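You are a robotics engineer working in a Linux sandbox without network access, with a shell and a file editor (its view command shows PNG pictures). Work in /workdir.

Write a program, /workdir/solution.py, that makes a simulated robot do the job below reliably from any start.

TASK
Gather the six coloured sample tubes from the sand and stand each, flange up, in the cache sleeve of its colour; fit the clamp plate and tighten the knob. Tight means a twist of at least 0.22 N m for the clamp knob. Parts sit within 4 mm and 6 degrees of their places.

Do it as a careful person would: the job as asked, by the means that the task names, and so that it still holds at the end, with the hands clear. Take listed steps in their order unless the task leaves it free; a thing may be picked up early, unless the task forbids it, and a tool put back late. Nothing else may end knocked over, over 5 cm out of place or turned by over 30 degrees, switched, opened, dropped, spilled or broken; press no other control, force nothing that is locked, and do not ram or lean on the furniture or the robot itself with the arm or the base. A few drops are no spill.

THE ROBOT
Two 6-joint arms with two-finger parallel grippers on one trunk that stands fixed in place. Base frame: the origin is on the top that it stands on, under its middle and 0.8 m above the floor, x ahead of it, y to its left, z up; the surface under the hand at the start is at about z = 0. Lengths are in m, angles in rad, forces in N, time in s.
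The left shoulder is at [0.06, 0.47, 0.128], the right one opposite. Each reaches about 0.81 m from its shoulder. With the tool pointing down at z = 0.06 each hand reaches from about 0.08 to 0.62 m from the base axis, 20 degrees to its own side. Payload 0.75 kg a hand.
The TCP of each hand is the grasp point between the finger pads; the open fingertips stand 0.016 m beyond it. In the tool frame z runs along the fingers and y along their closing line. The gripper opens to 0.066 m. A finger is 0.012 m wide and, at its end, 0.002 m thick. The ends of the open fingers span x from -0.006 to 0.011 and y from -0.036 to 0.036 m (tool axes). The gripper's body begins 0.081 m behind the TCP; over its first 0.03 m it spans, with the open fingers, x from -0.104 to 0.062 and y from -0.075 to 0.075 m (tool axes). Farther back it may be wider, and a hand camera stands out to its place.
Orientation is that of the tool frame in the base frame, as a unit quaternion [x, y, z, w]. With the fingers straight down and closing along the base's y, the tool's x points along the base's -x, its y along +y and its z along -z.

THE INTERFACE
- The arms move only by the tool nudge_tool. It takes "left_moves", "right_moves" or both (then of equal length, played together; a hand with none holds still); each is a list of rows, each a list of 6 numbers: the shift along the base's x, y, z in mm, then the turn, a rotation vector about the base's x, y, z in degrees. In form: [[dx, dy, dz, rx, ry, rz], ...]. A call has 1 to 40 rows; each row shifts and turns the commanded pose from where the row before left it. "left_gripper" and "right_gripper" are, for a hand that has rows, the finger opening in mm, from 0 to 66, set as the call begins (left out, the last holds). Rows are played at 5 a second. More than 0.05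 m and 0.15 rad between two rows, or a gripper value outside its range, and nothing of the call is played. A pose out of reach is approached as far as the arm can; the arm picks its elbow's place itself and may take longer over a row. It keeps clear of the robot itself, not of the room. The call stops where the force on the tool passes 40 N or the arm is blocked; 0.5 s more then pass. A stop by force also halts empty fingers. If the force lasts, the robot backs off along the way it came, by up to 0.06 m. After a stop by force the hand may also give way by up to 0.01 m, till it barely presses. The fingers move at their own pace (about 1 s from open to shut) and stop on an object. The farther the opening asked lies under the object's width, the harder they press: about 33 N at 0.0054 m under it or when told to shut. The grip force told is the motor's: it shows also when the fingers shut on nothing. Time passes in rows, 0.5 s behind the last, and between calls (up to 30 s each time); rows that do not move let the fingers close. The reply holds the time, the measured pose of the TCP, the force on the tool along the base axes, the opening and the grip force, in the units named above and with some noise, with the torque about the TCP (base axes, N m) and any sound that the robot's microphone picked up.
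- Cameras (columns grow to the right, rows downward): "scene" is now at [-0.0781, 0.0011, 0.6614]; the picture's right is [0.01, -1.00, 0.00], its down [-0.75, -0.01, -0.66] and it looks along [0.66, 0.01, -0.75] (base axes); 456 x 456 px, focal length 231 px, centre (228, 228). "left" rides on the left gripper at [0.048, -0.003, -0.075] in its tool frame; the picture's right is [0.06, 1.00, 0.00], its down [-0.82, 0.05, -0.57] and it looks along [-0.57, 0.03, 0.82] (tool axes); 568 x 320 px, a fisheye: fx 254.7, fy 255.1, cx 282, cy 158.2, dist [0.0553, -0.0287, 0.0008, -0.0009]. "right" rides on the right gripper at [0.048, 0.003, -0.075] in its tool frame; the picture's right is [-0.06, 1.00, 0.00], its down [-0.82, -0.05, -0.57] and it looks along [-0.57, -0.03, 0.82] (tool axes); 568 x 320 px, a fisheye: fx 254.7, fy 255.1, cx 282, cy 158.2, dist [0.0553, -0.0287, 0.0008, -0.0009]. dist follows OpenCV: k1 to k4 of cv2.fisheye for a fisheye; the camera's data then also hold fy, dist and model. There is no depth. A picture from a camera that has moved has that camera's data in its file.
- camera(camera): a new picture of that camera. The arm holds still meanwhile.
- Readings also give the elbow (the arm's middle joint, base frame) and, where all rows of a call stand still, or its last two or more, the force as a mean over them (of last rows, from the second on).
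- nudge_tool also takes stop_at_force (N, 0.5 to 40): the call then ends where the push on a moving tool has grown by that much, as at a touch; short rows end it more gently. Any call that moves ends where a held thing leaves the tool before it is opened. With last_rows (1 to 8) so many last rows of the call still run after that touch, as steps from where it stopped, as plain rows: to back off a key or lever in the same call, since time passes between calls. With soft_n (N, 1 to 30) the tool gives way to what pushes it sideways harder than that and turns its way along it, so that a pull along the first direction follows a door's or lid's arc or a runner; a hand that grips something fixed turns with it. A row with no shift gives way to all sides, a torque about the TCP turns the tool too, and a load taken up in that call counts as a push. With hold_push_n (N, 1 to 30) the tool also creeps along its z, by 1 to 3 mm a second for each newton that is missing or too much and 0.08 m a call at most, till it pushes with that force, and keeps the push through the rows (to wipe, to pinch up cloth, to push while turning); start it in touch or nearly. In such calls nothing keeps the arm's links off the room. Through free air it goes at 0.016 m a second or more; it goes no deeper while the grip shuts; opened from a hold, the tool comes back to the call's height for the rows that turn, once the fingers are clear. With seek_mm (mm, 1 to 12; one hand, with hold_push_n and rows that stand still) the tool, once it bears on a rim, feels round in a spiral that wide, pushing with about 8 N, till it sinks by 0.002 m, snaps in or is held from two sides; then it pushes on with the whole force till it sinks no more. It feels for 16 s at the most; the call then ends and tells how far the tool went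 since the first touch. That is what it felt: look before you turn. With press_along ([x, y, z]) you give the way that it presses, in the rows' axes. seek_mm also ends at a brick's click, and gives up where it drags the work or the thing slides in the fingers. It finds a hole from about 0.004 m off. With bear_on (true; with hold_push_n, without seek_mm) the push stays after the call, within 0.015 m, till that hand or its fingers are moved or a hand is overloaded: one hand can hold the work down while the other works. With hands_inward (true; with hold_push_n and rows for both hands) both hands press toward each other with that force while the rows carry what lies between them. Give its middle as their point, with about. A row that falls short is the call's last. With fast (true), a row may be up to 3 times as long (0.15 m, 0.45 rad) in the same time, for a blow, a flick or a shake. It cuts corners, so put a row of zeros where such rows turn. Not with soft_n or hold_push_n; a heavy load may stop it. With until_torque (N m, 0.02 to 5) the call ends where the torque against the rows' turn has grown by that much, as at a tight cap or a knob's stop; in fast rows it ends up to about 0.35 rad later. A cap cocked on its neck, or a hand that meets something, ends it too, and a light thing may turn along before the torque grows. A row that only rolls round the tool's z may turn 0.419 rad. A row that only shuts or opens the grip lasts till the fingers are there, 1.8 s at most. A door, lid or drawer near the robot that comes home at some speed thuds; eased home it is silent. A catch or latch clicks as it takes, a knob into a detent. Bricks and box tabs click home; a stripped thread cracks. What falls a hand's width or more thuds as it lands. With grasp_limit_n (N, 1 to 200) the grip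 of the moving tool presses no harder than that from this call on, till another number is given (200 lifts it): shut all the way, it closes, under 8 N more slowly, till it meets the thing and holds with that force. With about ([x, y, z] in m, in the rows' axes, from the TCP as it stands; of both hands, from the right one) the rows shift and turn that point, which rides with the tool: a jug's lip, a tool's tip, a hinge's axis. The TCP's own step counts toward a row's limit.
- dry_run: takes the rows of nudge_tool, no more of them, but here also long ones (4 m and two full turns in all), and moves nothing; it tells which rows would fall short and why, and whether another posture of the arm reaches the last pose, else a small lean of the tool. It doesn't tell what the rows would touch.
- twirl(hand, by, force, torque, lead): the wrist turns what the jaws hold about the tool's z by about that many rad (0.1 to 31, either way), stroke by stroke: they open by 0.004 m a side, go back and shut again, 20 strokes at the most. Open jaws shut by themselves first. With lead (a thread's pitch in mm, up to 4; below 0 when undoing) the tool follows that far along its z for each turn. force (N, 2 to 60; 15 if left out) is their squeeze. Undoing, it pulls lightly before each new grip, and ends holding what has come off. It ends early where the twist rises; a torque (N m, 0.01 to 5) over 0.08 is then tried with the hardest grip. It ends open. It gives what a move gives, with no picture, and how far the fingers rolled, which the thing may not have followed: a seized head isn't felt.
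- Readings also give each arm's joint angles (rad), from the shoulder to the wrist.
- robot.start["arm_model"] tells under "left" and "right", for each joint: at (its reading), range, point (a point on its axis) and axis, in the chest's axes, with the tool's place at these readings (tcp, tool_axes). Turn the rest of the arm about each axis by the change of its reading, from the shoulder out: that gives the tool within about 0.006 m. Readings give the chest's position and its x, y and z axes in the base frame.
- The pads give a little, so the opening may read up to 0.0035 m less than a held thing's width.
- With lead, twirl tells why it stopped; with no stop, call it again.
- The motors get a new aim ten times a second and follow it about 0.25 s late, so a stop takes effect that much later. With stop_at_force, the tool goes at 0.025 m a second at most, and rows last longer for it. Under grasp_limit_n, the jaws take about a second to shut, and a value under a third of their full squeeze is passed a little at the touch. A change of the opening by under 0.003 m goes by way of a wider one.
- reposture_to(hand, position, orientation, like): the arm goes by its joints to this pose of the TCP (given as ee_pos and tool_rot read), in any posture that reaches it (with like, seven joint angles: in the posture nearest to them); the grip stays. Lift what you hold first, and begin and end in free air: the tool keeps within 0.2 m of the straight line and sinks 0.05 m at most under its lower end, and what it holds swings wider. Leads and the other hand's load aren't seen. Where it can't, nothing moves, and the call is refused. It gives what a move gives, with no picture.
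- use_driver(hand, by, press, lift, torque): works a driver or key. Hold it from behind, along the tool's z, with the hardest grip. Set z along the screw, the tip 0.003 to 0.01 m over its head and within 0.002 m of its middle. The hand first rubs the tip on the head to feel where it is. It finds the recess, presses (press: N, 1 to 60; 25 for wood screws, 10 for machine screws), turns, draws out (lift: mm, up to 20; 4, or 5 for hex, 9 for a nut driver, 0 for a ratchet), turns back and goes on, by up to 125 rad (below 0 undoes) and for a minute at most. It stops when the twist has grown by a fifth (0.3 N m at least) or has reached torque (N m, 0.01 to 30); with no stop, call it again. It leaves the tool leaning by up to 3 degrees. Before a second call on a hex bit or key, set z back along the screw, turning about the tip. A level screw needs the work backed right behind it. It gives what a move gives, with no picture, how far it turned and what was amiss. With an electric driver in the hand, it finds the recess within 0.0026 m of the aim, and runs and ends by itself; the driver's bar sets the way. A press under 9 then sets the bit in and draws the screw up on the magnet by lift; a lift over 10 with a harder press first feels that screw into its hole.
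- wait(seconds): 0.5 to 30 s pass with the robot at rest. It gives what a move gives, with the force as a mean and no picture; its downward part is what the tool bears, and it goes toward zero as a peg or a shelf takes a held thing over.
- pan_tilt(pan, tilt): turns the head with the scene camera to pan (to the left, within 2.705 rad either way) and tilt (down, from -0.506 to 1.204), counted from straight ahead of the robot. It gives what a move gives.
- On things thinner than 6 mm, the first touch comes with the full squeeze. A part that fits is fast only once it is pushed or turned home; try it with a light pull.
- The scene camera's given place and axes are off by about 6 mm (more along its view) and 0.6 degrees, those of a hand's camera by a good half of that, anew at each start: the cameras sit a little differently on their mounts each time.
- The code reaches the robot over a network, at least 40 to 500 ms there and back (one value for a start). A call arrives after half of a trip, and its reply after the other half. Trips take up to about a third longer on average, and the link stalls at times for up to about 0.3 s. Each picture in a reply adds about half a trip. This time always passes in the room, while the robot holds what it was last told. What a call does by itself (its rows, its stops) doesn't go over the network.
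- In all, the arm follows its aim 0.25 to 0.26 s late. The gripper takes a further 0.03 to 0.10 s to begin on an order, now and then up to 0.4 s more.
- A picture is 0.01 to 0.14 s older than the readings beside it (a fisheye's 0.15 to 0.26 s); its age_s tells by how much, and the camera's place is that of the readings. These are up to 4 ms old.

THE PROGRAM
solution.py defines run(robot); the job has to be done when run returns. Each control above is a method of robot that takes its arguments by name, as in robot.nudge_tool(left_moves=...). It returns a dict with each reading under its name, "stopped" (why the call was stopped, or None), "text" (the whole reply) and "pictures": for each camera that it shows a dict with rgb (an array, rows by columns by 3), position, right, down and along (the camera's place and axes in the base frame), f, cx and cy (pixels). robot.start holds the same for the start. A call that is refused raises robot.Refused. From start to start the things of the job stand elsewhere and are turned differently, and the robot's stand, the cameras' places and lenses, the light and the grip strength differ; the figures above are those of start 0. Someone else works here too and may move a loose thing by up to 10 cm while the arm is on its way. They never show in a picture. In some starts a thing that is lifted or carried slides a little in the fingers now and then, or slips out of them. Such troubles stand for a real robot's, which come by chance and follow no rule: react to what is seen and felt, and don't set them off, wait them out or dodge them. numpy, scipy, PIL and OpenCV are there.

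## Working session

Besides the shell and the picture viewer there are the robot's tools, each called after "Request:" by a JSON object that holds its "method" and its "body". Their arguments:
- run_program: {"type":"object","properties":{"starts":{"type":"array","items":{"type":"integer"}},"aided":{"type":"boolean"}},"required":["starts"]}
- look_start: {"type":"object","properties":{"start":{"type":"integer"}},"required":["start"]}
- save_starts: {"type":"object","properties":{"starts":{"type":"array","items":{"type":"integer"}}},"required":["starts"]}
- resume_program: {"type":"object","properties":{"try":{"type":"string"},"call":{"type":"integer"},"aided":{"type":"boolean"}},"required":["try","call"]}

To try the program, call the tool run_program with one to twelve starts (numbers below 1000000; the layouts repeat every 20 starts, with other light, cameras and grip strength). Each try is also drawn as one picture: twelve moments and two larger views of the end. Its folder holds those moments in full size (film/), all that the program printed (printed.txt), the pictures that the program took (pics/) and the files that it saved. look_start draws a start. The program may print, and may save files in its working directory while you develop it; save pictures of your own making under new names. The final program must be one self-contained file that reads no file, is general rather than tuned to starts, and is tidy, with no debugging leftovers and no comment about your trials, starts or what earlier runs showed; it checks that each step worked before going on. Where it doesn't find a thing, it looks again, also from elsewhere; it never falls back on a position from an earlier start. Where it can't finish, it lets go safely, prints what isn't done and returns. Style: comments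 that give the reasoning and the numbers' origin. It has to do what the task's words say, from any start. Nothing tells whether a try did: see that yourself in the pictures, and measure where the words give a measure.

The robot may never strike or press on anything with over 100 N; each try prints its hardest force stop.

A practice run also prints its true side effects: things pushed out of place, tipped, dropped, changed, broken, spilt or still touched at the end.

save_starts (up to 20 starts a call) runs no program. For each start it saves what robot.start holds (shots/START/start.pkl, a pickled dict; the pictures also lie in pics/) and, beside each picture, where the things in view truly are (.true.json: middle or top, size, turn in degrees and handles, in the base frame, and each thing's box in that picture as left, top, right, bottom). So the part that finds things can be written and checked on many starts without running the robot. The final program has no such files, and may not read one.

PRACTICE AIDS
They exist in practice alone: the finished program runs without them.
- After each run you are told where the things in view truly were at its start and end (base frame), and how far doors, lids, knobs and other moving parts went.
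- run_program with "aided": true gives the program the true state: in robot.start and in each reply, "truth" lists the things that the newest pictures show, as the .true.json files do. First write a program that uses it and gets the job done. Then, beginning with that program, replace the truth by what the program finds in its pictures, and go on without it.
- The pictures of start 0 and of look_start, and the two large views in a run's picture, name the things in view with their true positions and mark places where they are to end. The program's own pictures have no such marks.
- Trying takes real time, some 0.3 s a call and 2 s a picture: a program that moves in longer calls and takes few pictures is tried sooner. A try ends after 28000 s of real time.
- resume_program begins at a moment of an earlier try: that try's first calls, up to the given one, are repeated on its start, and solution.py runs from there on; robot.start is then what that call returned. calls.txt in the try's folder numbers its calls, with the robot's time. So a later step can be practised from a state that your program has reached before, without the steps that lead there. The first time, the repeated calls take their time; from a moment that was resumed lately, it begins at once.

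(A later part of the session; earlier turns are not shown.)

View /workdir/v/all.png

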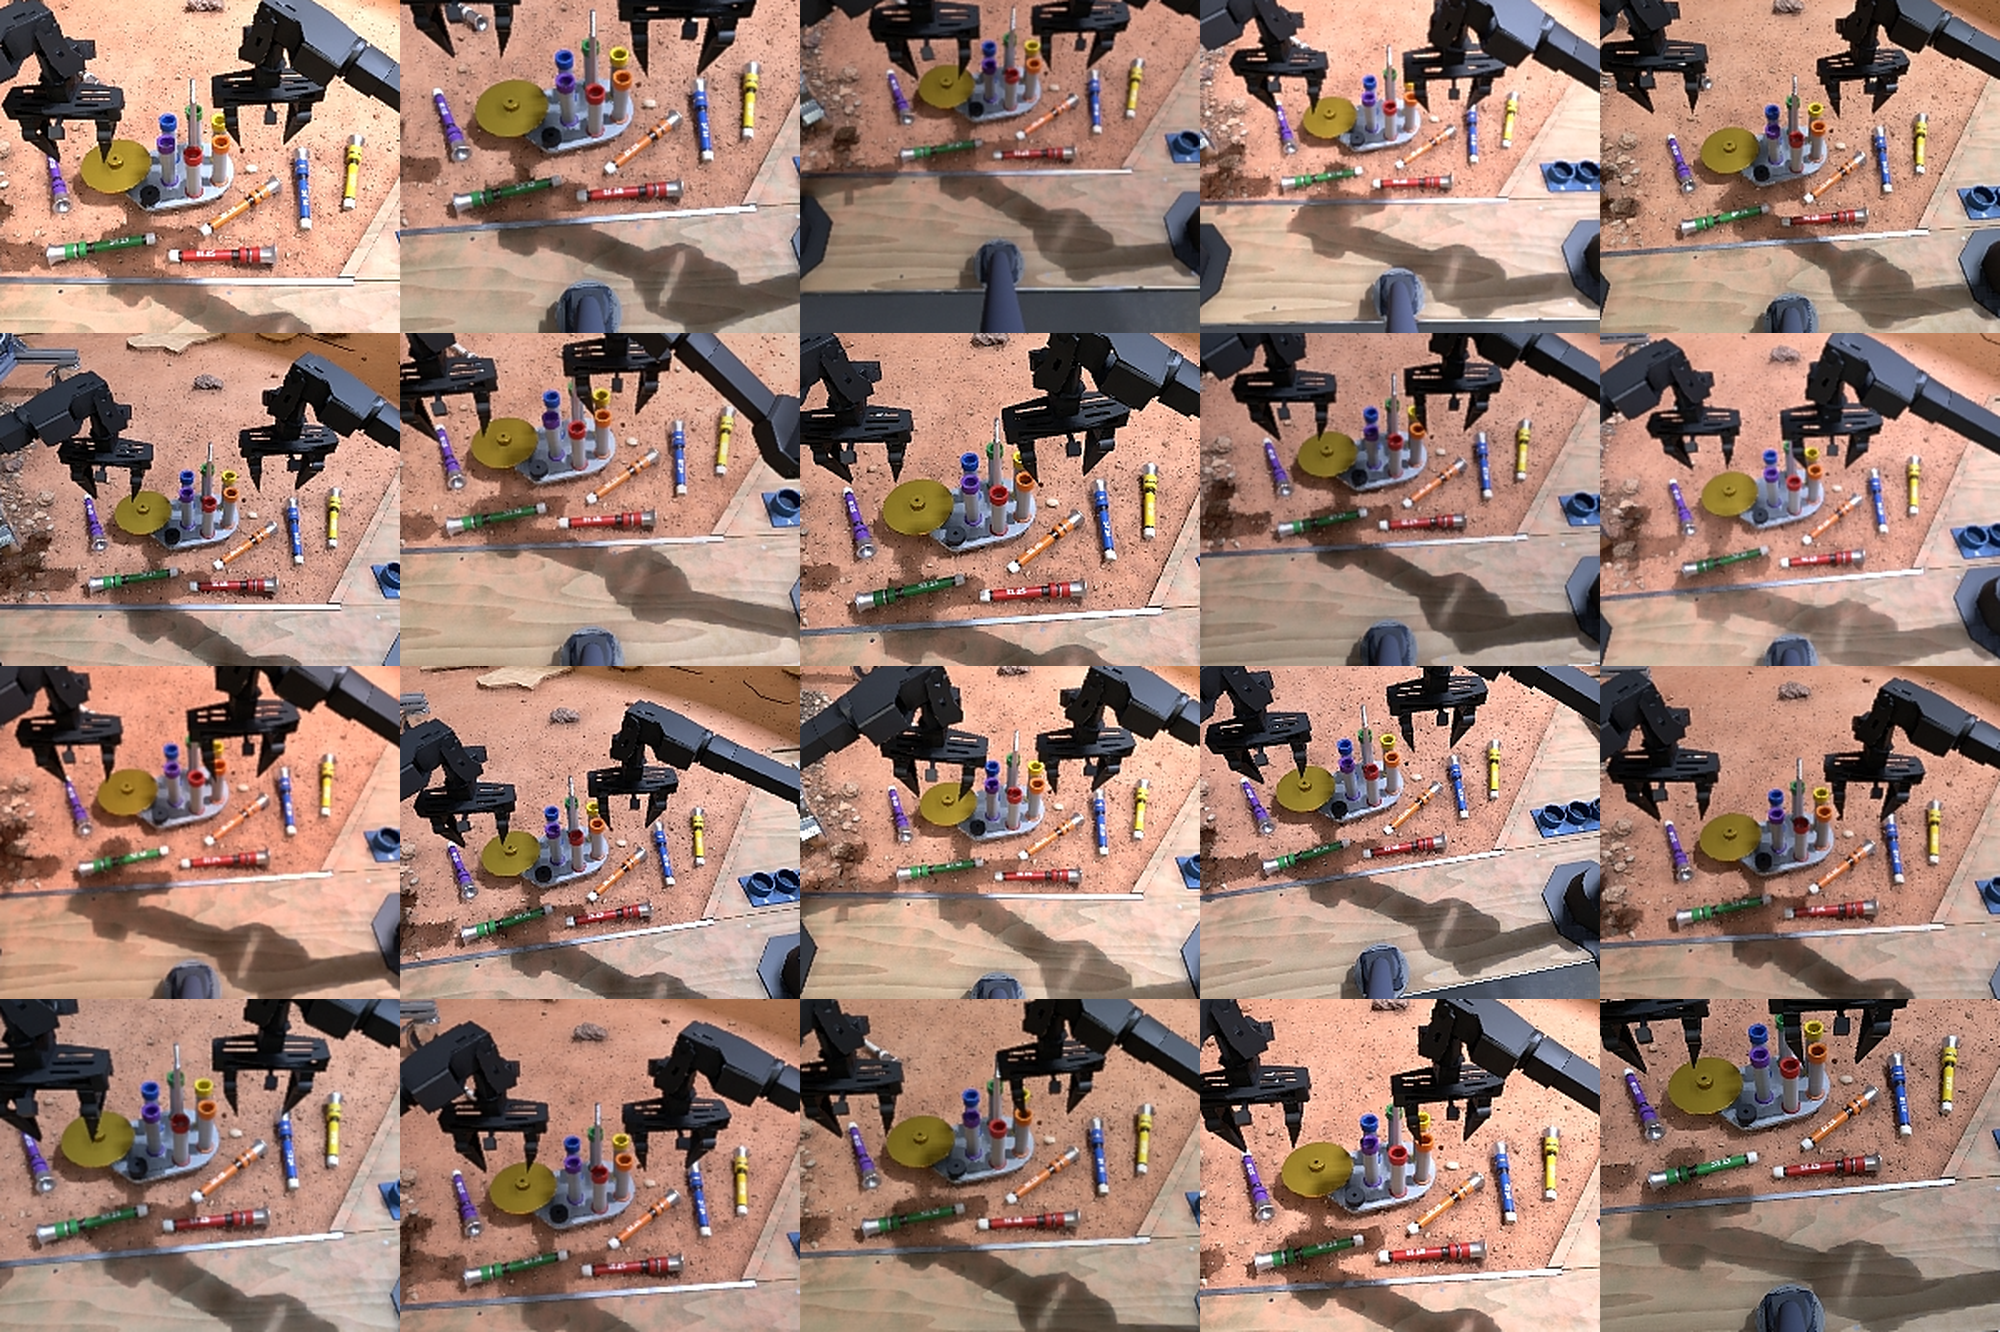

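View /workdir/v/a.png

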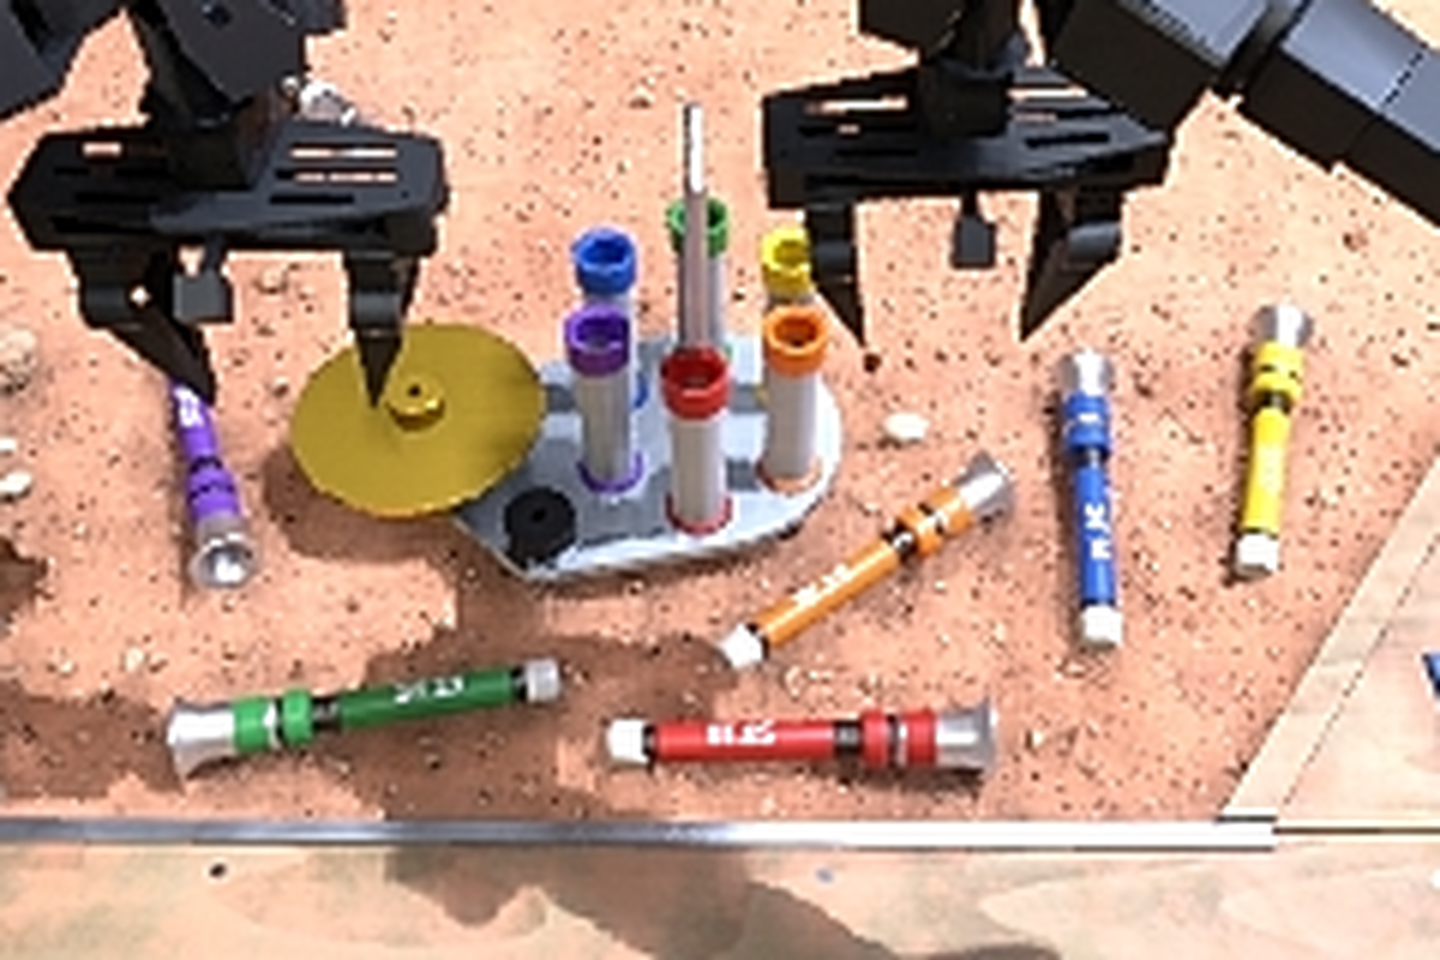

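View /workdir/v/b.png

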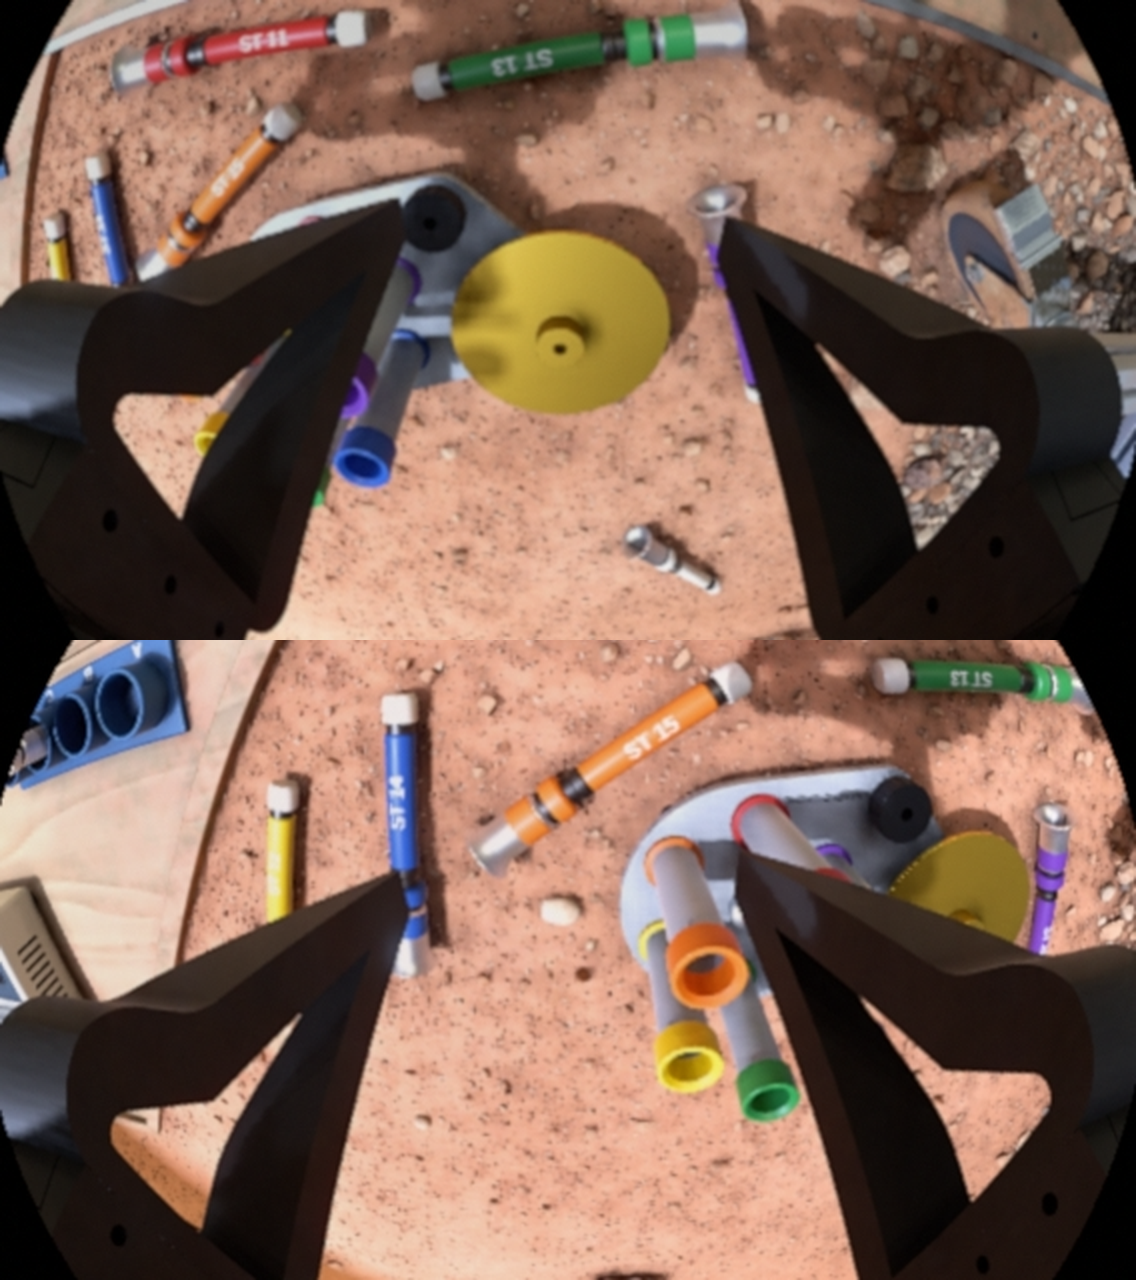

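```bash
cd /workdir; python3 -c "
import json,pickle,numpy as np
names=set()
for s in range(20):
  for c in ['scene','left','right']:
    t=json.load(open(f'shots/{s}/pics/000_{c}.true.json'))['things']
    for x in t:
        if x['name'] not in names:
            names.add(x['name']); print(s,c,x)
for s in range(20):
    d=pickle.load(open(f'shots/{s}/start.pkl','rb'))
    p=d['pictures']
    print(s,d['left_ee_pos'],d['right_ee_pos'],d['head pan, tilt'],p['scene']['position'],p['scene']['f'],p['scene']['rgb'].shape,p['left']['f'],p['left']['cx'],p['left']['cy'],p['right']['f'],d['chest position'], d['arm_model']['left']['point'][1])
"
```

```text
0 scene {'name': 'red sample tube', 'centre': [0.262, -0.039, 0.016], 'size': [0.041, 0.041, 0.195], 'yaw': 0.0, 'tilt': 93, 'foot_top_z': [-0.01, 0.041], 'box': [212, 276, 276, 290]}
0 scene {'name': 'yellow sample tube', 'centre': [0.464, -0.33, 0.016], 'size': [0.041, 0.041, 0.195], 'yaw': 72.0, 'tilt': 93, 'foot_top_z': [-0.01, 0.041], 'box': [316, 211, 329, 257]}
0 scene {'name': 'green sample tube', 'centre': [0.28, 0.184, 0.016], 'size': [0.041, 0.041, 0.195], 'yaw': -168.0, 'tilt': 93, 'foot_top_z': [-0.01, 0.041], 'box': [138, 270, 203, 289]}
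0 scene {'name': 'blue sample tube', 'centre': [0.419, -0.215, 0.016], 'size': [0.041, 0.041, 0.195], 'yaw': 84.0, 'tilt': 93, 'foot_top_z': [-0.01, 0.041], 'box': [285, 218, 297, 269]}
0 scene {'name': 'orange sample tube', 'centre': [0.369, -0.079, 0.016], 'size': [0.041, 0.041, 0.195], 'yaw': 36.0, 'tilt': 93, 'foot_top_z': [-0.01, 0.041], 'box': [229, 236, 280, 272]}
0 scene {'name': 'purple sample tube', 'centre': [0.456, 0.32, 0.016], 'size': [0.041, 0.041, 0.195], 'yaw': -66.0, 'tilt': 93, 'foot_top_z': [-0.01, 0.041], 'box': [138, 223, 154, 258]}
0 scene {'name': 'clamp plate', 'centre': [0.459, 0.182, 0.054], 'size': [0.15, 0.15, 0.02], 'yaw': -90.0, 'tilt': 0, 'foot_top_z': [0.044, 0.064], 'box': [158, 214, 201, 246]}
0 scene {'name': 'clamp knob', 'centre': [0.377, 0.102, 0.042], 'size': [0.04, 0.04, 0.024], 'yaw': -90.0, 'tilt': 0, 'foot_top_z': [0.03, 0.054], 'box': [194, 241, 206, 254]}
0 scene {'name': 'crust crumb', 'centre': [0.304, -0.079, 0.004], 'size': [0.013, 0.011, 0.007], 'yaw': 0.0, 'tilt': 0, 'foot_top_z': [0.0, 0.007]}
1 scene {'name': 'sample cache', 'centre': [0.399, 0.021, 0.134], 'size': [0.282, 0.189, 0.267], 'yaw': -90.0, 'tilt': 0, 'foot_top_z': [0.0, 0.267], 'box': [183, 135, 250, 222]}
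4 scene {'name': 'flat pebble', 'centre': [0.429, -0.16, 0.008], 'size': [0.029, 0.023, 0.016], 'yaw': -107.0, 'tilt': 0, 'foot_top_z': [0.0, 0.016]}
0 [0.3059, 0.1778, 0.2512] [0.3385, -0.0944, 0.2508] [0.014, 0.852] [-0.0781  0.0011  0.6614] 230.7 (456, 456, 3) 254.7 282.0 158.2 254.7 [-0.0001, 0.0, 0.1282] [0.06, 0.47, 0.0]
1 [0.3289, 0.1299, 0.2746] [0.2609, -0.1223, 0.2893] [-0.073, 1.044] [-0.0904 -0.0051  0.6467] 221.0 (456, 456, 3) 254.7 282.0 158.2 254.7 [0.0003, 0.0, 0.1278] [0.06, 0.47, 0.0]
2 [0.2702, 0.1042, 0.2847] [0.3242, -0.138, 0.2514] [-0.023, 1.08] [-0.0928 -0.0015  0.6443] 177.0 (456, 456, 3) 254.7 282.0 158.2 254.7 [-0.0, 0.0, 0.1279] [0.06, 0.47, 0.0]
3 [0.3, 0.1871, 0.252] [0.2709, -0.0957, 0.2813] [-0.007, 1.004] [-8.740e-02 -5.000e-04  6.496e-01] 172.1 (456, 456, 3) 254.7 282.0 158.2 254.7 [0.0001, -0.0001, 0.1281] [0.06, 0.47, 0.0]
4 [0.3074, 0.1763, 0.2953] [0.3232, -0.1412, 0.2511] [-0.063, 0.941] [-0.0835 -0.0048  0.6543] 180.4 (456, 456, 3) 254.7 282.0 158.2 254.7 [-0.0001, 0.0002, 0.1278] [0.06, 0.47, 0.0]
5 [0.3224, 0.1447, 0.2515] [0.3195, -0.1508, 0.2822] [-0.003, 0.799] [-7.520e-02 -3.000e-04  6.657e-01] 187.9 (456, 456, 3) 254.7 282.0 158.2 254.7 [-0.0001, -0.0001, 0.1279] [0.06, 0.47, 0.0]
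6 [0.3006, 0.1873, 0.2517] [0.3476, -0.0544, 0.2499] [-0.038, 1.007] [-0.0877 -0.0028  0.6493] 209.1 (456, 456, 3) 254.7 282.0 158.2 254.7 [-0.0001, -0.0, 0.128] [0.06, 0.47, 0.0]
7 [0.3125, 0.1649, 0.2518] [0.2659, -0.1111, 0.2855] [-0.065, 0.88] [-0.0798 -0.0052  0.6591] 217.6 (456, 456, 3) 254.7 282.0 158.2 254.7 [0.0, 0.0001, 0.1281] [0.06, 0.47, 0.0]
8 [0.3261, 0.1372, 0.2514] [0.3308, -0.1203, 0.2513] [-0.075, 0.981] [-0.0861 -0.0055  0.6513] 189.9 (456, 456, 3) 254.7 282.0 158.2 254.7 [-0.0001, 0.0001, 0.128] [0.06, 0.47, 0.0]
9 [0.3269, 0.1355, 0.2511] [0.2711, -0.0966, 0.2857] [-0.098, 0.906] [-0.0816 -0.0077  0.657 ] 173.5 (456, 456, 3) 254.7 282.0 158.2 254.7 [0.0001, -0.0, 0.1278] [0.06, 0.47, 0.0]
10 [0.3169, 0.1567, 0.2513] [0.2737, -0.0906, 0.2875] [-0.065, 0.963] [-0.085  -0.0049  0.6526] 195.9 (456, 456, 3) 254.7 282.0 158.2 254.7 [0.0002, -0.0, 0.128] [0.06, 0.47, 0.0]
11 [0.3234, 0.1434, 0.2514] [0.3255, -0.1344, 0.2506] [-0.147, 0.798] [-0.0761 -0.0125  0.6659] 187.5 (456, 456, 3) 254.7 282.0 158.2 254.7 [0.0, 0.0, 0.1279] [0.06, 0.47, 0.0]
12 [0.2734, 0.0927, 0.2776] [0.3231, -0.1412, 0.2515] [0.007, 0.934] [-8.290e-02  6.000e-04  6.548e-01] 185.1 (456, 456, 3) 254.7 282.0 158.2 254.7 [0.0002, 0.0001, 0.1279] [0.06, 0.47, 0.0]
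13 [0.3253, 0.1377, 0.2509] [0.3221, -0.1452, 0.2793] [-0.159, 1.004] [-0.0883 -0.0115  0.6497] 184.8 (456, 456, 3) 254.7 282.0 158.2 254.7 [0.0, 0.0002, 0.1279] [0.06, 0.47, 0.0]
14 [0.3108, 0.1685, 0.2802] [0.3236, -0.1395, 0.2512] [-0.058, 0.841] [-0.0776 -0.0046  0.6621] 202.7 (456, 456, 3) 254.7 282.0 158.2 254.7 [-0.0, -0.0001, 0.128] [0.06, 0.47, 0.0]
15 [0.2633, 0.1214, 0.2978] [0.3206, -0.1472, 0.2511] [-0.094, 0.934] [-0.0833 -0.0073  0.6548] 232.3 (456, 456, 3) 254.7 282.0 158.2 254.7 [-0.0002, 0.0, 0.1282] [0.06, 0.47, 0.0]
16 [0.3329, 0.1176, 0.251] [0.3232, -0.1413, 0.2513] [-0.061, 0.792] [-0.075  -0.0052  0.6662] 214.2 (456, 456, 3) 254.7 282.0 158.2 254.7 [-0.0001, 0.0001, 0.1282] [0.06, 0.47, 0.0]
17 [0.3068, 0.1758, 0.2522] [0.3362, -0.1049, 0.2506] [-0.054, 0.913] [-0.0812 -0.0043  0.6557] 222.7 (456, 456, 3) 254.7 282.0 158.2 254.7 [0.0, -0.0001, 0.1279] [0.06, 0.47, 0.0]
18 [0.3176, 0.1573, 0.2781] [0.3377, -0.0987, 0.2506] [-0.061, 0.852] [-0.0783 -0.005   0.6613] 230.9 (456, 456, 3) 254.7 282.0 158.2 254.7 [0.0, 0.0001, 0.128] [0.06, 0.47, 0.0]
19 [0.3236, 0.1429, 0.2512] [0.2755, -0.0835, 0.2931] [-0.099, 1.04] [-0.0903 -0.0069  0.647 ] 236.4 (456, 456, 3) 254.7 282.0 158.2 254.7 [0.0001, 0.0002, 0.1279] [0.06, 0.47, 0.0]
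```

Request:
{"method": "look_start", "body": {"start": 1}}

```text
clock: 0.0
left_ee_pos: [0.3289, 0.1299, 0.2746]
left_tool_rot: [0.003, 1.0, 0.009, -0.007]
left_ft_force: [-0.6, -1.3, 0.8]
left_torque: [-0.01, 0.0, 0.0]
left_grip_width: 0.0661
left_grip_force: 0.1
left_joint angles: [0.901, 0.312, 0.0, 0.991, 0.002, 1.861, 0.895]
left_elbow: [0.1485, 0.3522, 0.3953]
right_ee_pos: [0.2609, -0.1223, 0.2893]
right_tool_rot: [-0.003, 1.0, -0.009, -0.005]
right_ft_force: [-0.6, 0.3, -0.1]
right_torque: [0.0, -0.04, 0.0]
right_grip_width: 0.0659
right_grip_force: 0.1
right_joint angles: [1.047, 0.194, 0.0, 1.115, 0.0, 1.854, 1.04]
right_elbow: [0.1174, -0.3689, 0.4117]
chest position: [0.0003, 0.0, 0.1278]
chest axes: [[1.0, 0.0, 0.0], [0.0, 1.0, 0.0], [0.0, 0.0, 1.0]]
head pan, tilt: [-0.073, 1.044]
pictures: runs/002_start1/pics/000_scene.png, runs/002_start1/pics/000_right.png, runs/002_start1/pics/000_left.png
```

View /workdir/runs/002_start1/pics/000_scene.png

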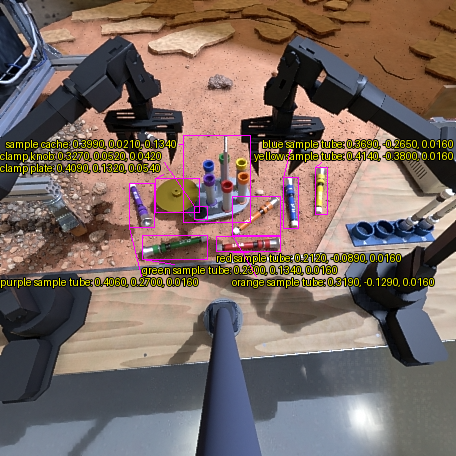

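```bash
cd /workdir; python3 -c "
from PIL import Image
W=Image.new('RGB',(568*3,320*4))
for i,s in enumerate([1,2,4,9,13,19]):
    W.paste(Image.open(f'shots/{s}/pics/000_left.png'),((i%3)*568,(i//3)*640))
    W.paste(Image.open(f'shots/{s}/pics/000_right.png'),((i%3)*568,(i//3)*640+320))
W.save('v/b.png')
"
```

```text
(no output)
```

View /workdir/v/b.png

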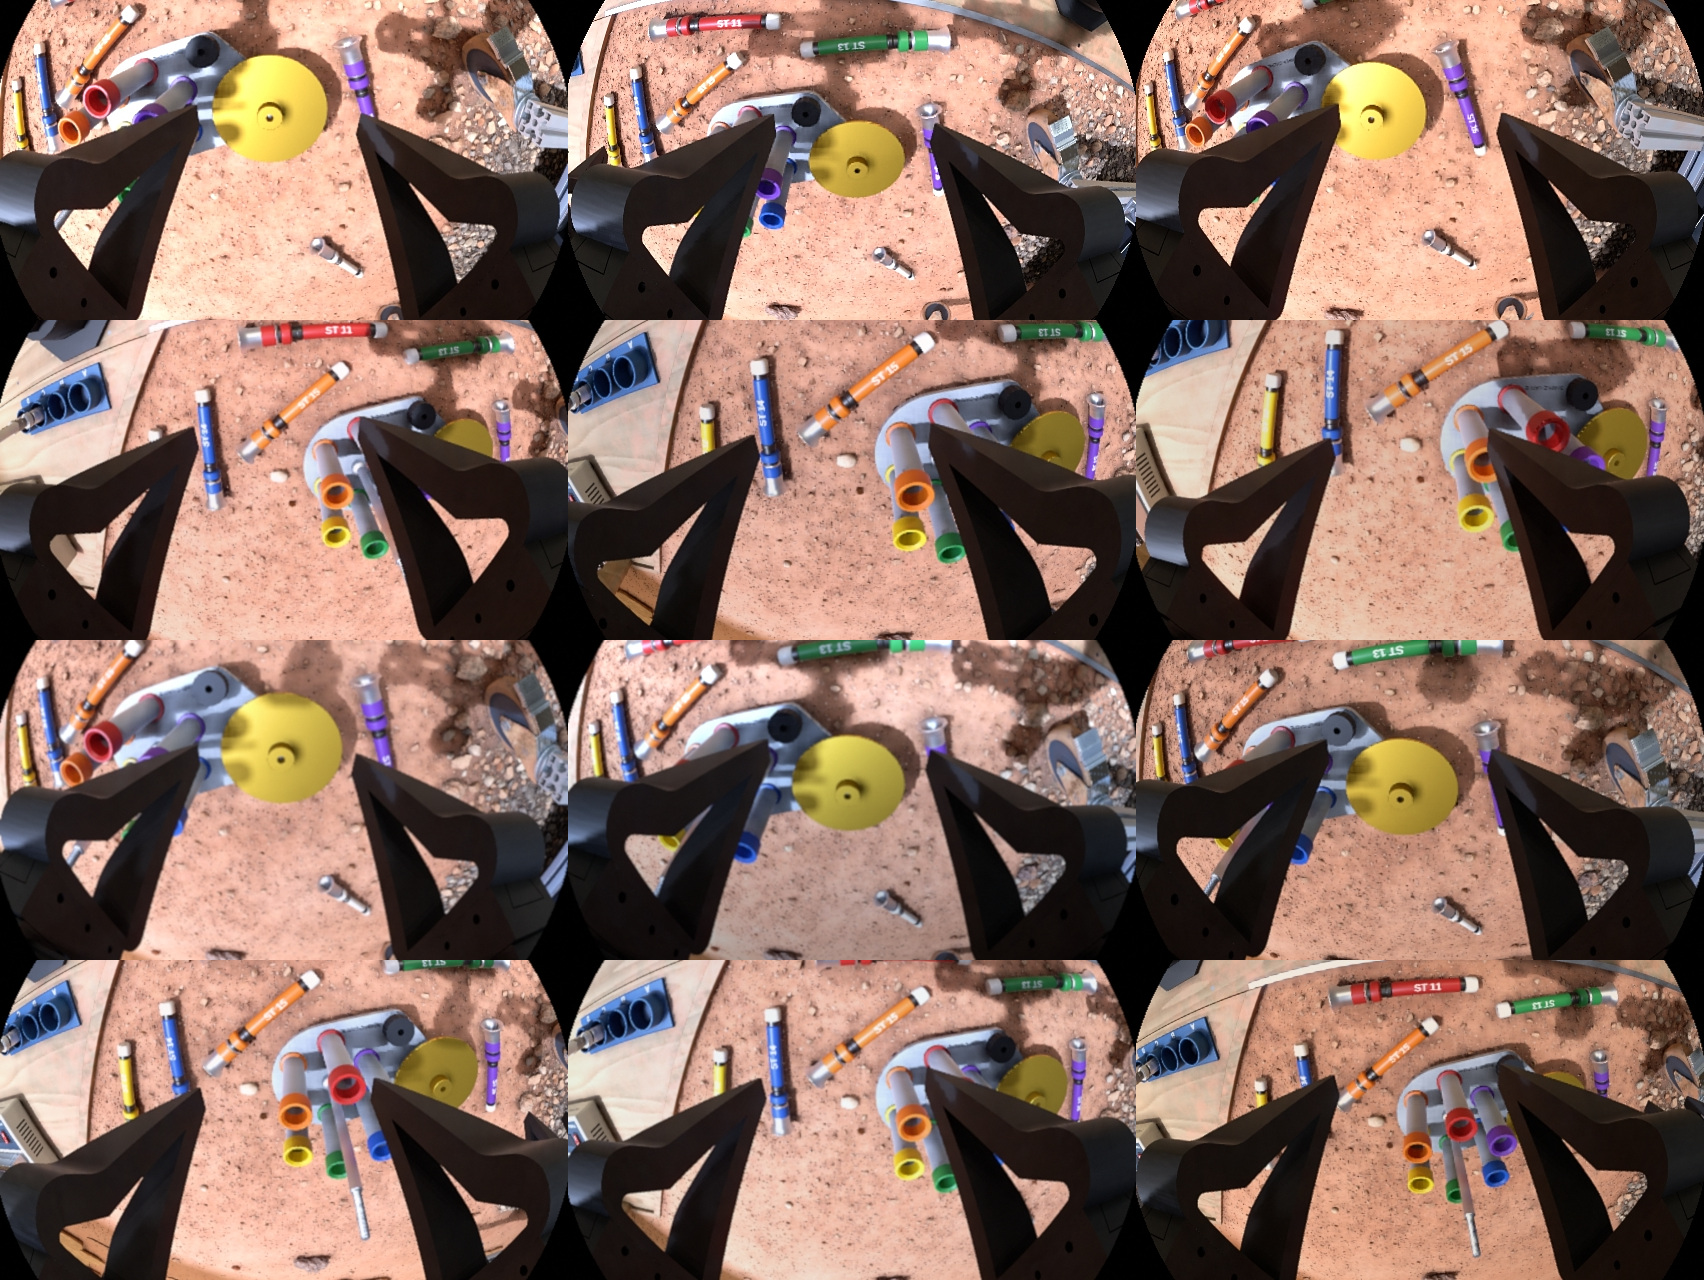

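```bash
cd /workdir; python3 -c "
import json,pickle,numpy as np
from scipy.spatial.transform import Rotation as R
np.set_printoptions(precision=4,suppress=True,linewidth=200)
for s in range(0,20,2):
    d=pickle.load(open(f'shots/{s}/start.pkl','rb'))
    for h in ['left','right']:
        p=d['pictures'][h]
        Rt=R.from_quat(d[h+'_tool_rot']).as_matrix()
        print(s,h,Rt.T@(p['position']-d[h+'_ee_pos']),Rt.T@p['right'],Rt.T@p['along'],p['dist'],p['fy'])
for s in range(0,4):
  d=pickle.load(open(f'shots/{s}/start.pkl','rb'))
  for h in ['left','right']:
    m=d['arm_model'][h]
    P=np.array(m['point']);A=np.array(m['axis']);q=np.array(m['at'])
    tcp=np.array(m['tcp']);T=np.array(m['tool_axes']).T
    # to zero pose
    for i in range(7):
        if np.linalg.norm(A[i])<.5: continue
        Rm=R.from_rotvec(-q[i]*A[i]/np.linalg.norm(A[i])).as_matrix()
        for j in range(i+1,7):
            P[j]=P[i]+Rm@(P[j]-P[i]);A[j]=Rm@A[j]
        tcp=P[i]+Rm@(tcp-P[i]);T=Rm@T
    if s==0: print(h,np.c_[P,A])
    print(tcp,T.ravel())
"
```

```text
0 left [ 0.0471 -0.0021 -0.0751] [0.0595 0.9982 0.0034] [-0.5751  0.0315  0.8175] [ 0.0553 -0.0287  0.0008 -0.0009] 255.1
0 right [ 0.0474  0.0027 -0.0738] [-0.0597  0.9982  0.0011] [-0.5748 -0.0354  0.8176] [ 0.0553 -0.0287  0.0008 -0.0009] 255.1
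2 left [ 0.0482 -0.0021 -0.0747] [ 0.0611  0.9981 -0.0003] [-0.5735  0.0353  0.8184] [ 0.0553 -0.0287  0.0008 -0.0009] 255.1
2 right [ 0.0479  0.0029 -0.0738] [-0.0586  0.9982  0.    ] [-0.5748 -0.0338  0.8175] [ 0.0553 -0.0287  0.0008 -0.0009] 255.1
4 left [ 0.048  -0.0022 -0.075 ] [ 0.0593  0.9982 -0.0005] [-0.5754  0.0346  0.8172] [ 0.0553 -0.0287  0.0008 -0.0009] 255.1
4 right [ 0.0478  0.0033 -0.0742] [-0.0617  0.9981 -0.0001] [-0.5751 -0.0355  0.8173] [ 0.0553 -0.0287  0.0008 -0.0009] 255.1
6 left [ 0.0473 -0.0025 -0.0747] [ 0.0604  0.9982 -0.0005] [-0.5746  0.0352  0.8176] [ 0.0553 -0.0287  0.0008 -0.0009] 255.1
6 right [ 0.0479  0.003  -0.074 ] [-0.0591  0.9983  0.0017] [-0.574  -0.0354  0.8181] [ 0.0553 -0.0287  0.0008 -0.0009] 255.1
8 left [ 0.049  -0.0033 -0.075 ] [0.0603 0.9982 0.0015] [-0.5728  0.0334  0.819 ] [ 0.0553 -0.0287  0.0008 -0.0009] 255.1
8 right [ 0.0478  0.0031 -0.074 ] [-0.0586  0.9983  0.0014] [-0.5742 -0.0349  0.818 ] [ 0.0553 -0.0287  0.0008 -0.0009] 255.1
10 left [ 0.0469 -0.0028 -0.0749] [0.0613 0.9982 0.0004] [-0.5747  0.0349  0.8176] [ 0.0553 -0.0287  0.0008 -0.0009] 255.1
10 right [ 0.0479  0.0026 -0.0741] [-0.0579  0.9983  0.0004] [-0.575  -0.0336  0.8174] [ 0.0553 -0.0287  0.0008 -0.0009] 255.1
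12 left [ 0.0485 -0.0018 -0.0747] [ 0.0602  0.9982 -0.0008] [-0.5744  0.0353  0.8178] [ 0.0553 -0.0287  0.0008 -0.0009] 255.1
12 right [ 0.048  0.003 -0.074] [-0.0591  0.9983 -0.0005] [-0.5746 -0.0336  0.8178] [ 0.0553 -0.0287  0.0008 -0.0009] 255.1
14 left [ 0.047 -0.002 -0.075] [ 0.0608  0.9982 -0.0007] [-0.5743  0.0356  0.8179] [ 0.0553 -0.0287  0.0008 -0.0009] 255.1
14 right [ 0.0478  0.0027 -0.0741] [-0.0598  0.9982 -0.0027] [-0.5736 -0.0322  0.8185] [ 0.0553 -0.0287  0.0008 -0.0009] 255.1
16 left [ 0.0483 -0.0042 -0.0751] [0.0616 0.9981 0.0019] [-0.5729  0.0339  0.8189] [ 0.0553 -0.0287  0.0008 -0.0009] 255.1
16 right [ 0.0482  0.0027 -0.0741] [-0.0599  0.9983  0.0014] [-0.5728 -0.0356  0.8189] [ 0.0553 -0.0287  0.0008 -0.0009] 255.1
18 left [ 0.0486 -0.0032 -0.0751] [0.0577 0.9983 0.0001] [-0.5736  0.0331  0.8185] [ 0.0553 -0.0287  0.0008 -0.0009] 255.1
18 right [ 0.0479  0.0027 -0.0742] [-0.0598  0.9982 -0.0016] [-0.5732 -0.0331  0.8187] [ 0.0553 -0.0287  0.0008 -0.0009] 255.1
left [[ 0.06    0.47   -0.048   0.      0.     -1.    ]
 [ 0.06    0.47    0.      0.0001  1.      0.    ]
 [ 0.06    0.47    0.      0.      0.      0.    ]
 [ 0.1195  0.47    0.3001  0.0001  1.     -0.    ]
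 [ 0.1195  0.47    0.5001  0.0001 -0.0001 -1.    ]
 [ 0.1195  0.47    0.6001  0.0001  1.     -0.0001]
 [ 0.1194  0.4701  0.7049  0.0001 -0.     -1.0001]]
[0.1194 0.4701 0.7998] [ 1.      0.0008 -0.0009 -0.0007  1.      0.      0.0009 -0.      1.    ]
right [[ 0.06   -0.47   -0.048   0.      0.      1.    ]
 [ 0.06   -0.47    0.      0.      1.      0.    ]
 [ 0.06   -0.47    0.      0.      0.      0.    ]
 [ 0.1195 -0.47    0.3     0.      1.      0.    ]
 [ 0.1196 -0.47    0.5001  0.0001  0.      1.    ]
 [ 0.1195 -0.47    0.6001  0.0001  1.      0.    ]
 [ 0.1196 -0.47    0.7049  0.0001 -0.      1.    ]]
[ 0.1195 -0.47    0.7998] [ 1.     -0.0007 -0.0007  0.0008  1.     -0.      0.0007  0.      1.    ]
[0.1194 0.47   0.7997] [ 1.      0.0009 -0.0008 -0.0008  1.      0.0001  0.0008 -0.0001  1.    ]
[ 0.1192 -0.47    0.7997] [ 1.     -0.0008 -0.001   0.0008  1.      0.0001  0.001  -0.0001  1.    ]
[0.1194 0.4701 0.7998] [ 1.      0.0008 -0.0008 -0.0008  1.      0.      0.0008 -0.0001  1.    ]
[ 0.1196 -0.4699  0.7998] [ 1.     -0.0008 -0.0006  0.0008  1.      0.      0.0006 -0.      1.    ]
[0.1195 0.47   0.7999] [ 1.      0.0009 -0.0008 -0.0009  1.      0.      0.0008 -0.0001  1.    ]
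[ 0.1196 -0.47    0.7997] [ 1.     -0.0009 -0.0006  0.0009  1.     -0.      0.0007  0.      1.    ]
```

```bash
mkdir -p /workdir/dev && cd /workdir/dev && cat > kin.py <<'EOF'
import numpy as np
from scipy.spatial.transform import Rotation as Rot
np.set_printoptions(precision=4,suppress=True,linewidth=200)
def rv(v): return Rot.from_rotvec(v).as_matrix()
def lg(R): return Rot.from_matrix(R).as_rotvec()
def unit(v):
    v=np.asarray(v,float); return v/np.linalg.norm(v)
SIDE={'left':1,'right':-1}
def chain(h):
    s=SIDE[h]
    P=np.array([[.06,.47*s,.080],[.06,.47*s,.128],[.1195,.47*s,.428],[.1195,.47*s,.628],[.1195,.47*s,.728],[.1195,.47*s,.833]])
    A=np.array([[0,0,-s],[0,1,0],[0,1,0],[0,0,-s],[0,1,0],[0,0,-s]],float)
    return P,A,np.array([.1195,.47*s,.9278])
LO=np.array([-3.054,-1.815,.035,-3.054,-1.8326,-3.054]);HI=np.array([3.054,1.2217,3.1067,3.054,2.199,3.054])
def fk(h,q,full=False):
    P,A,t=chain(h)
    R=np.eye(3);p=np.zeros(3);ps=[];ax=[]
    for i in range(6):
        ps.append(R@P[i]+p);ax.append(R@A[i])
        Ri=rv(A[i]*q[i]); p=p+R@(P[i]-Ri@P[i]); R=R@Ri
    if full: return R@t+p,R,np.array(ps),np.array(ax)
    return R@t+p,R
def ik_all(h,p,R):
    s=SIDE[h];S=np.array([.06,.47*s,.128]);w=p-R[:,2]*.1998-S
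    r=np.hypot(w[0],w[1]);az=np.arctan2(w[1],w[0]);q1=-s*az
    L1=np.hypot(.0595,.3);b=np.arctan2(.0595,.3);L2=.3;d2=r*r+w[2]**2
    c=(d2-L1*L1-L2*L2)/(2*L1*L2)
    if abs(c)>1: return []
    e=np.arccos(c);q3=e+b
    q2=np.arctan2(r,w[2])-np.arctan2(L2*np.sin(e),L1+L2*np.cos(e))-b
    M=(rv([0,0,az])@rv([0,q2+q3,0])).T@R
    out=[]
    for sg in (1,-1):
        q5=sg*np.arccos(np.clip(M[2,2],-1,1))
        a=np.arctan2(sg*M[1,2],sg*M[0,2]);c6=np.arctan2(sg*M[2,1],-sg*M[2,0])
        q=np.array([q1,q2,q3,-s*a,q5,-s*c6])
        if np.all(q>=LO) and np.all(q<=HI): out.append(q)
    return out
def q6(d,h):
    q=np.array(d[h+'_joint angles']);return q[[0,1,3,4,5,6]]
def toolR(z,x):
    z=unit(z);x=np.asarray(x,float);x=unit(x-z*(x@z));return np.c_[x,np.cross(z,x),z]
def camR(p): return np.c_[p['right'],p['down'],p['along']]
def proj_c(p,X):
    X=np.asarray(X,float)
    if 'dist' in p:
        r=np.hypot(X[...,0],X[...,1])+1e-12;t=np.arctan2(r,X[...,2]);k=p['dist'];t2=t*t
        td=t*(1+t2*(k[0]+t2*(k[1]+t2*(k[2]+t2*k[3]))))
        return np.stack([p['cx']+p['f']*td*X[...,0]/r,p['cy']+p['fy']*td*X[...,1]/r],-1)
    return np.stack([p['cx']+p['f']*X[...,0]/X[...,2],p['cy']+p['f']*X[...,1]/X[...,2]],-1)
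def proj(p,X): return proj_c(p,(np.asarray(X)-p['position'])@camR(p))
def ray_c(p,uv):
    uv=np.asarray(uv,float)
    x=(uv[...,0]-p['cx'])/p['f'];y=(uv[...,1]-p['cy'])/p.get('fy',p['f'])
    if 'dist' in p:
        td=np.hypot(x,y)+1e-12;t=td.copy();k=p['dist']
        for _ in range(8):
            t2=t*t;t=td/(1+t2*(k[0]+t2*(k[1]+t2*(k[2]+t2*k[3]))))
        return np.stack([np.sin(t)*x/td,np.sin(t)*y/td,np.cos(t)],-1)
    d=np.stack([x,y,np.ones_like(x)],-1);return d/np.linalg.norm(d,axis=-1,keepdims=True)
def ray(p,uv): return ray_c(p,uv)@camR(p).T
EOF
cat > exp_base.py <<'EOF'
import pickle
class Rec:
    def __init__(s,robot):
        s.r=robot;s.last=robot.start;s.log=[('start',{},robot.start)];s.cmd={}
        for h in SIDE: s.sync(h)
    def pose(s,h): return np.array(s.last[h+'_ee_pos']),Rot.from_quat(s.last[h+'_tool_rot']).as_matrix()
    def sync(s,h): s.cmd[h]=s.pose(h)
    def call(s,name,**k):
        d=getattr(s.r,name)(**k);s.log.append((name,k,d))
        if 'left_ee_pos' in d: s.last=d
        return d
    def save(s): pickle.dump(s.log,open('log.pkl','wb'))
    def go(s,h,p,R,grip=None,still=2,step=.03,**k):
        p0,R0=s.cmd[h];d=np.array(p)-p0;w=lg(R@R0.T)
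        n=int(max(1,np.ceil(np.linalg.norm(d)/step),np.ceil(np.linalg.norm(w)/.12)))
        rows=[list(map(float,np.r_[d*1000/n,np.degrees(w)/n]))]*n+[[0]*6]*still
        a={h+'_moves':rows}
        if grip is not None:a[h+'_gripper']=grip
        r=s.call('nudge_tool',**a,**k);s.cmd[h]=(np.array(p,float),R)
        pp,RR=s.pose(h)
        print(len(s.log)-1,h,'go',np.round(p,3),'err',np.round((pp-p)*1000,1),np.round(np.degrees(lg(RR@R.T)),1),'F',r[h+'_ft_force'],'q',r[h+'_joint angles'],'w',r[h+'_grip_width'],r['stopped'],list(r.get('pictures',{})),r['clock'])
        return r
    def rep(s,h,p,R,like=None):
        k={} if like is None else {'like':[float(x) for x in np.insert(like,2,0)]}
        r=s.call('reposture_to',hand=h,position=list(map(float,p)),orientation=list(map(float,Rot.from_matrix(R).as_quat())),**k)
        s.cmd[h]=(np.array(p,float),R);pp,RR=s.pose(h)
        print(len(s.log)-1,h,'rep',np.round(p,3),'err',np.round((pp-p)*1000,1),np.round(np.degrees(lg(RR@R.T)),1),'F',r[h+'_ft_force'],'q',r[h+'_joint angles'],r['stopped'],r['clock'])
        return r
    def cam(s,c): return s.call('camera',camera=c)['pictures'][c]
def hz(az,pitch):
    az,pitch=np.radians(az),np.radians(pitch)
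    z=np.array([np.cos(az)*np.cos(pitch),np.sin(az)*np.cos(pitch),-np.sin(pitch)])
    x=np.array([np.cos(az)*np.sin(pitch),np.sin(az)*np.sin(pitch),np.cos(pitch)])
    return toolR(z,x)
EOF
cat > t.py <<'EOF'
exec(open('kin.py').read());exec(open('exp_base.py').read())
import pickle
d=pickle.load(open('../shots/0/start.pkl','rb'))
for h in SIDE:
    p,R=fk(h,q6(d,h));print(p,d[h+'_ee_pos'],Rot.from_matrix(R).as_quat(),ik_all(h,p,R),q6(d,h))
C=np.array([.45,.025,0])
for h in SIDE:
  s=SIDE[h]
  for az,pitch,r,z in [(-45,30,.13,.25),(-45,10,.13,.22),(-10,20,.13,.24),(-80,20,.13,.24),(-45,60,.10,.28),(-45,90,.0,.33),(-45,45,.0,.35)]:
    az*=s
    p=C-r*np.array([np.cos(np.radians(az)),np.sin(np.radians(az)),0])+[0,0,z]
    print(h,az,pitch,p,ik_all(h,p,hz(az,pitch)))
EOF
python3 t.py
```

```text
[0.306  0.1778 0.2511] [0.3059, 0.1778, 0.2512] [ 0.0025  0.9999  0.0086 -0.0072] [array([ 0.871,  0.096,  1.375, -0.   ,  1.693,  0.866])] [0.871 0.096 1.375 0.    1.693 0.866]
[ 0.3384 -0.0944  0.2505] [0.3385, -0.0944, 0.2508] [-0.0048  0.9999 -0.0088 -0.0078] [array([0.932, 0.442, 0.871, 0.002, 1.852, 0.923])] [0.932 0.442 0.871 0.002 1.852 0.923]
left -45 30 [0.3581 0.1169 0.25  ] [array([ 0.9199, -0.1892,  2.0436, -0.4508,  0.2698, -2.6375]), array([ 0.9199, -0.1892,  2.0436,  2.6908, -0.2698,  0.5041])]
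left -45 10 [0.3581 0.1169 0.22  ] [array([ 0.9318, -0.1136,  2.32  , -2.825 ,  0.4798, -0.2572]), array([ 0.9318, -0.1136,  2.32  ,  0.3165, -0.4798,  2.8844])]
left -10 20 [0.322  0.0476 0.24  ] [array([ 1.3756,  0.1916,  1.7291, -1.3411,  1.1194, -1.3398]), array([ 1.3756,  0.1916,  1.7291,  1.8005, -1.1194,  1.8018])]
left -80 20 [0.4274 0.153  0.24  ] [array([0.3757, 0.0774, 1.8838, 1.4108, 0.9465, 1.3316]), array([ 0.3757,  0.0774,  1.8838, -1.7308, -0.9465, -1.81  ])]
left -45 60 [0.3793 0.0957 0.28  ] [array([ 0.8847,  0.118 ,  1.3388, -0.054 ,  1.1639, -3.0342])]
left -45 90 [0.45  0.025 0.33 ] []
left -45 45 [0.45  0.025 0.35 ] []
right 45 30 [ 0.3581 -0.0669  0.25  ] [array([ 1.0115, -0.0569,  1.9011, -0.6535,  0.325 , -2.3994]), array([ 1.0115, -0.0569,  1.9011,  2.4881, -0.325 ,  0.7422])]
right 45 10 [ 0.3581 -0.0669  0.22  ] [array([ 1.0288,  0.0109,  2.1731, -2.6148,  0.4916, -0.4307]), array([ 1.0288,  0.0109,  2.1731,  0.5268, -0.4916,  2.7109])]
right 10 20 [0.322  0.0024 0.24  ] [array([ 1.3973,  0.3465,  1.4999, -1.3035,  1.1577, -1.4135]), array([ 1.3973,  0.3465,  1.4999,  1.8381, -1.1577,  1.7281])]
right 80 20 [ 0.4274 -0.103   0.24  ] [array([0.4981, 0.1419, 1.798 , 1.4252, 0.8374, 1.3808]), array([ 0.4981,  0.1419,  1.798 , -1.7164, -0.8374, -1.7608])]
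right 45 60 [ 0.3793 -0.0457  0.28  ] [array([ 0.958 ,  0.2678,  1.1306, -0.0913,  1.2274, -2.9609]), array([ 0.958 ,  0.2678,  1.1306,  3.0503, -1.2274,  0.1807])]
right 45 90 [0.45  0.025 0.33 ] []
right 45 45 [0.45  0.025 0.35 ] []
```

```bash
cd /workdir/dev && cat > e1.py <<'EOF'
def look(az,el):
    # natural roll: camera under the tool; camera looks 35 deg above tool z
    az,el=np.radians(az),np.radians(el)
    z=np.array([np.cos(az)*np.cos(el),np.sin(az)*np.cos(el),-np.sin(el)])
    x=-np.array([np.cos(az)*np.sin(el),np.sin(az)*np.sin(el),np.cos(el)])
    return toolR(z,x)
def run(robot):
    r=Rec(robot)
    try:
        C=np.array([.459,.022,0])
        r.go('left',[.28,.30,.30],look(-40,90))
        r.go('right',[.28,-.30,.30],look(40,90))
        r.cam('scene')
        for h in SIDE:
            s=SIDE[h]
            for az,el,rad,z in [(-48,90,.17,.30),(-48,90,.12,.25),(-48,70,.16,.24),(-48,55,.17,.17),(-48,45,.15,.20),(-48,50,.10,.27),(-15,55,.16,.2),(10,65,.16,.22),(-30,60,.18,.25),(-75,55,.17,.2),(-90,70,.17,.2),(-48,100,.12,.24),(-48,70,.22,.30)]:
                az*=s
                p=C-rad*np.array([np.cos(np.radians(az)),np.sin(np.radians(az)),0])+[0,0,z]
                if not ik_all(h,p,look(az,el)): print('skip',az,el,rad,z);continue
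                r.go(h,p,look(az,el));r.cam(h)
            r.go(h,[.28,.30*s,.30],look(-40*s,90))
        print(r.last['text'])
    finally: r.save()
EOF
cat kin.py exp_base.py e1.py > ../solution.py
```

```text
(no output)
```

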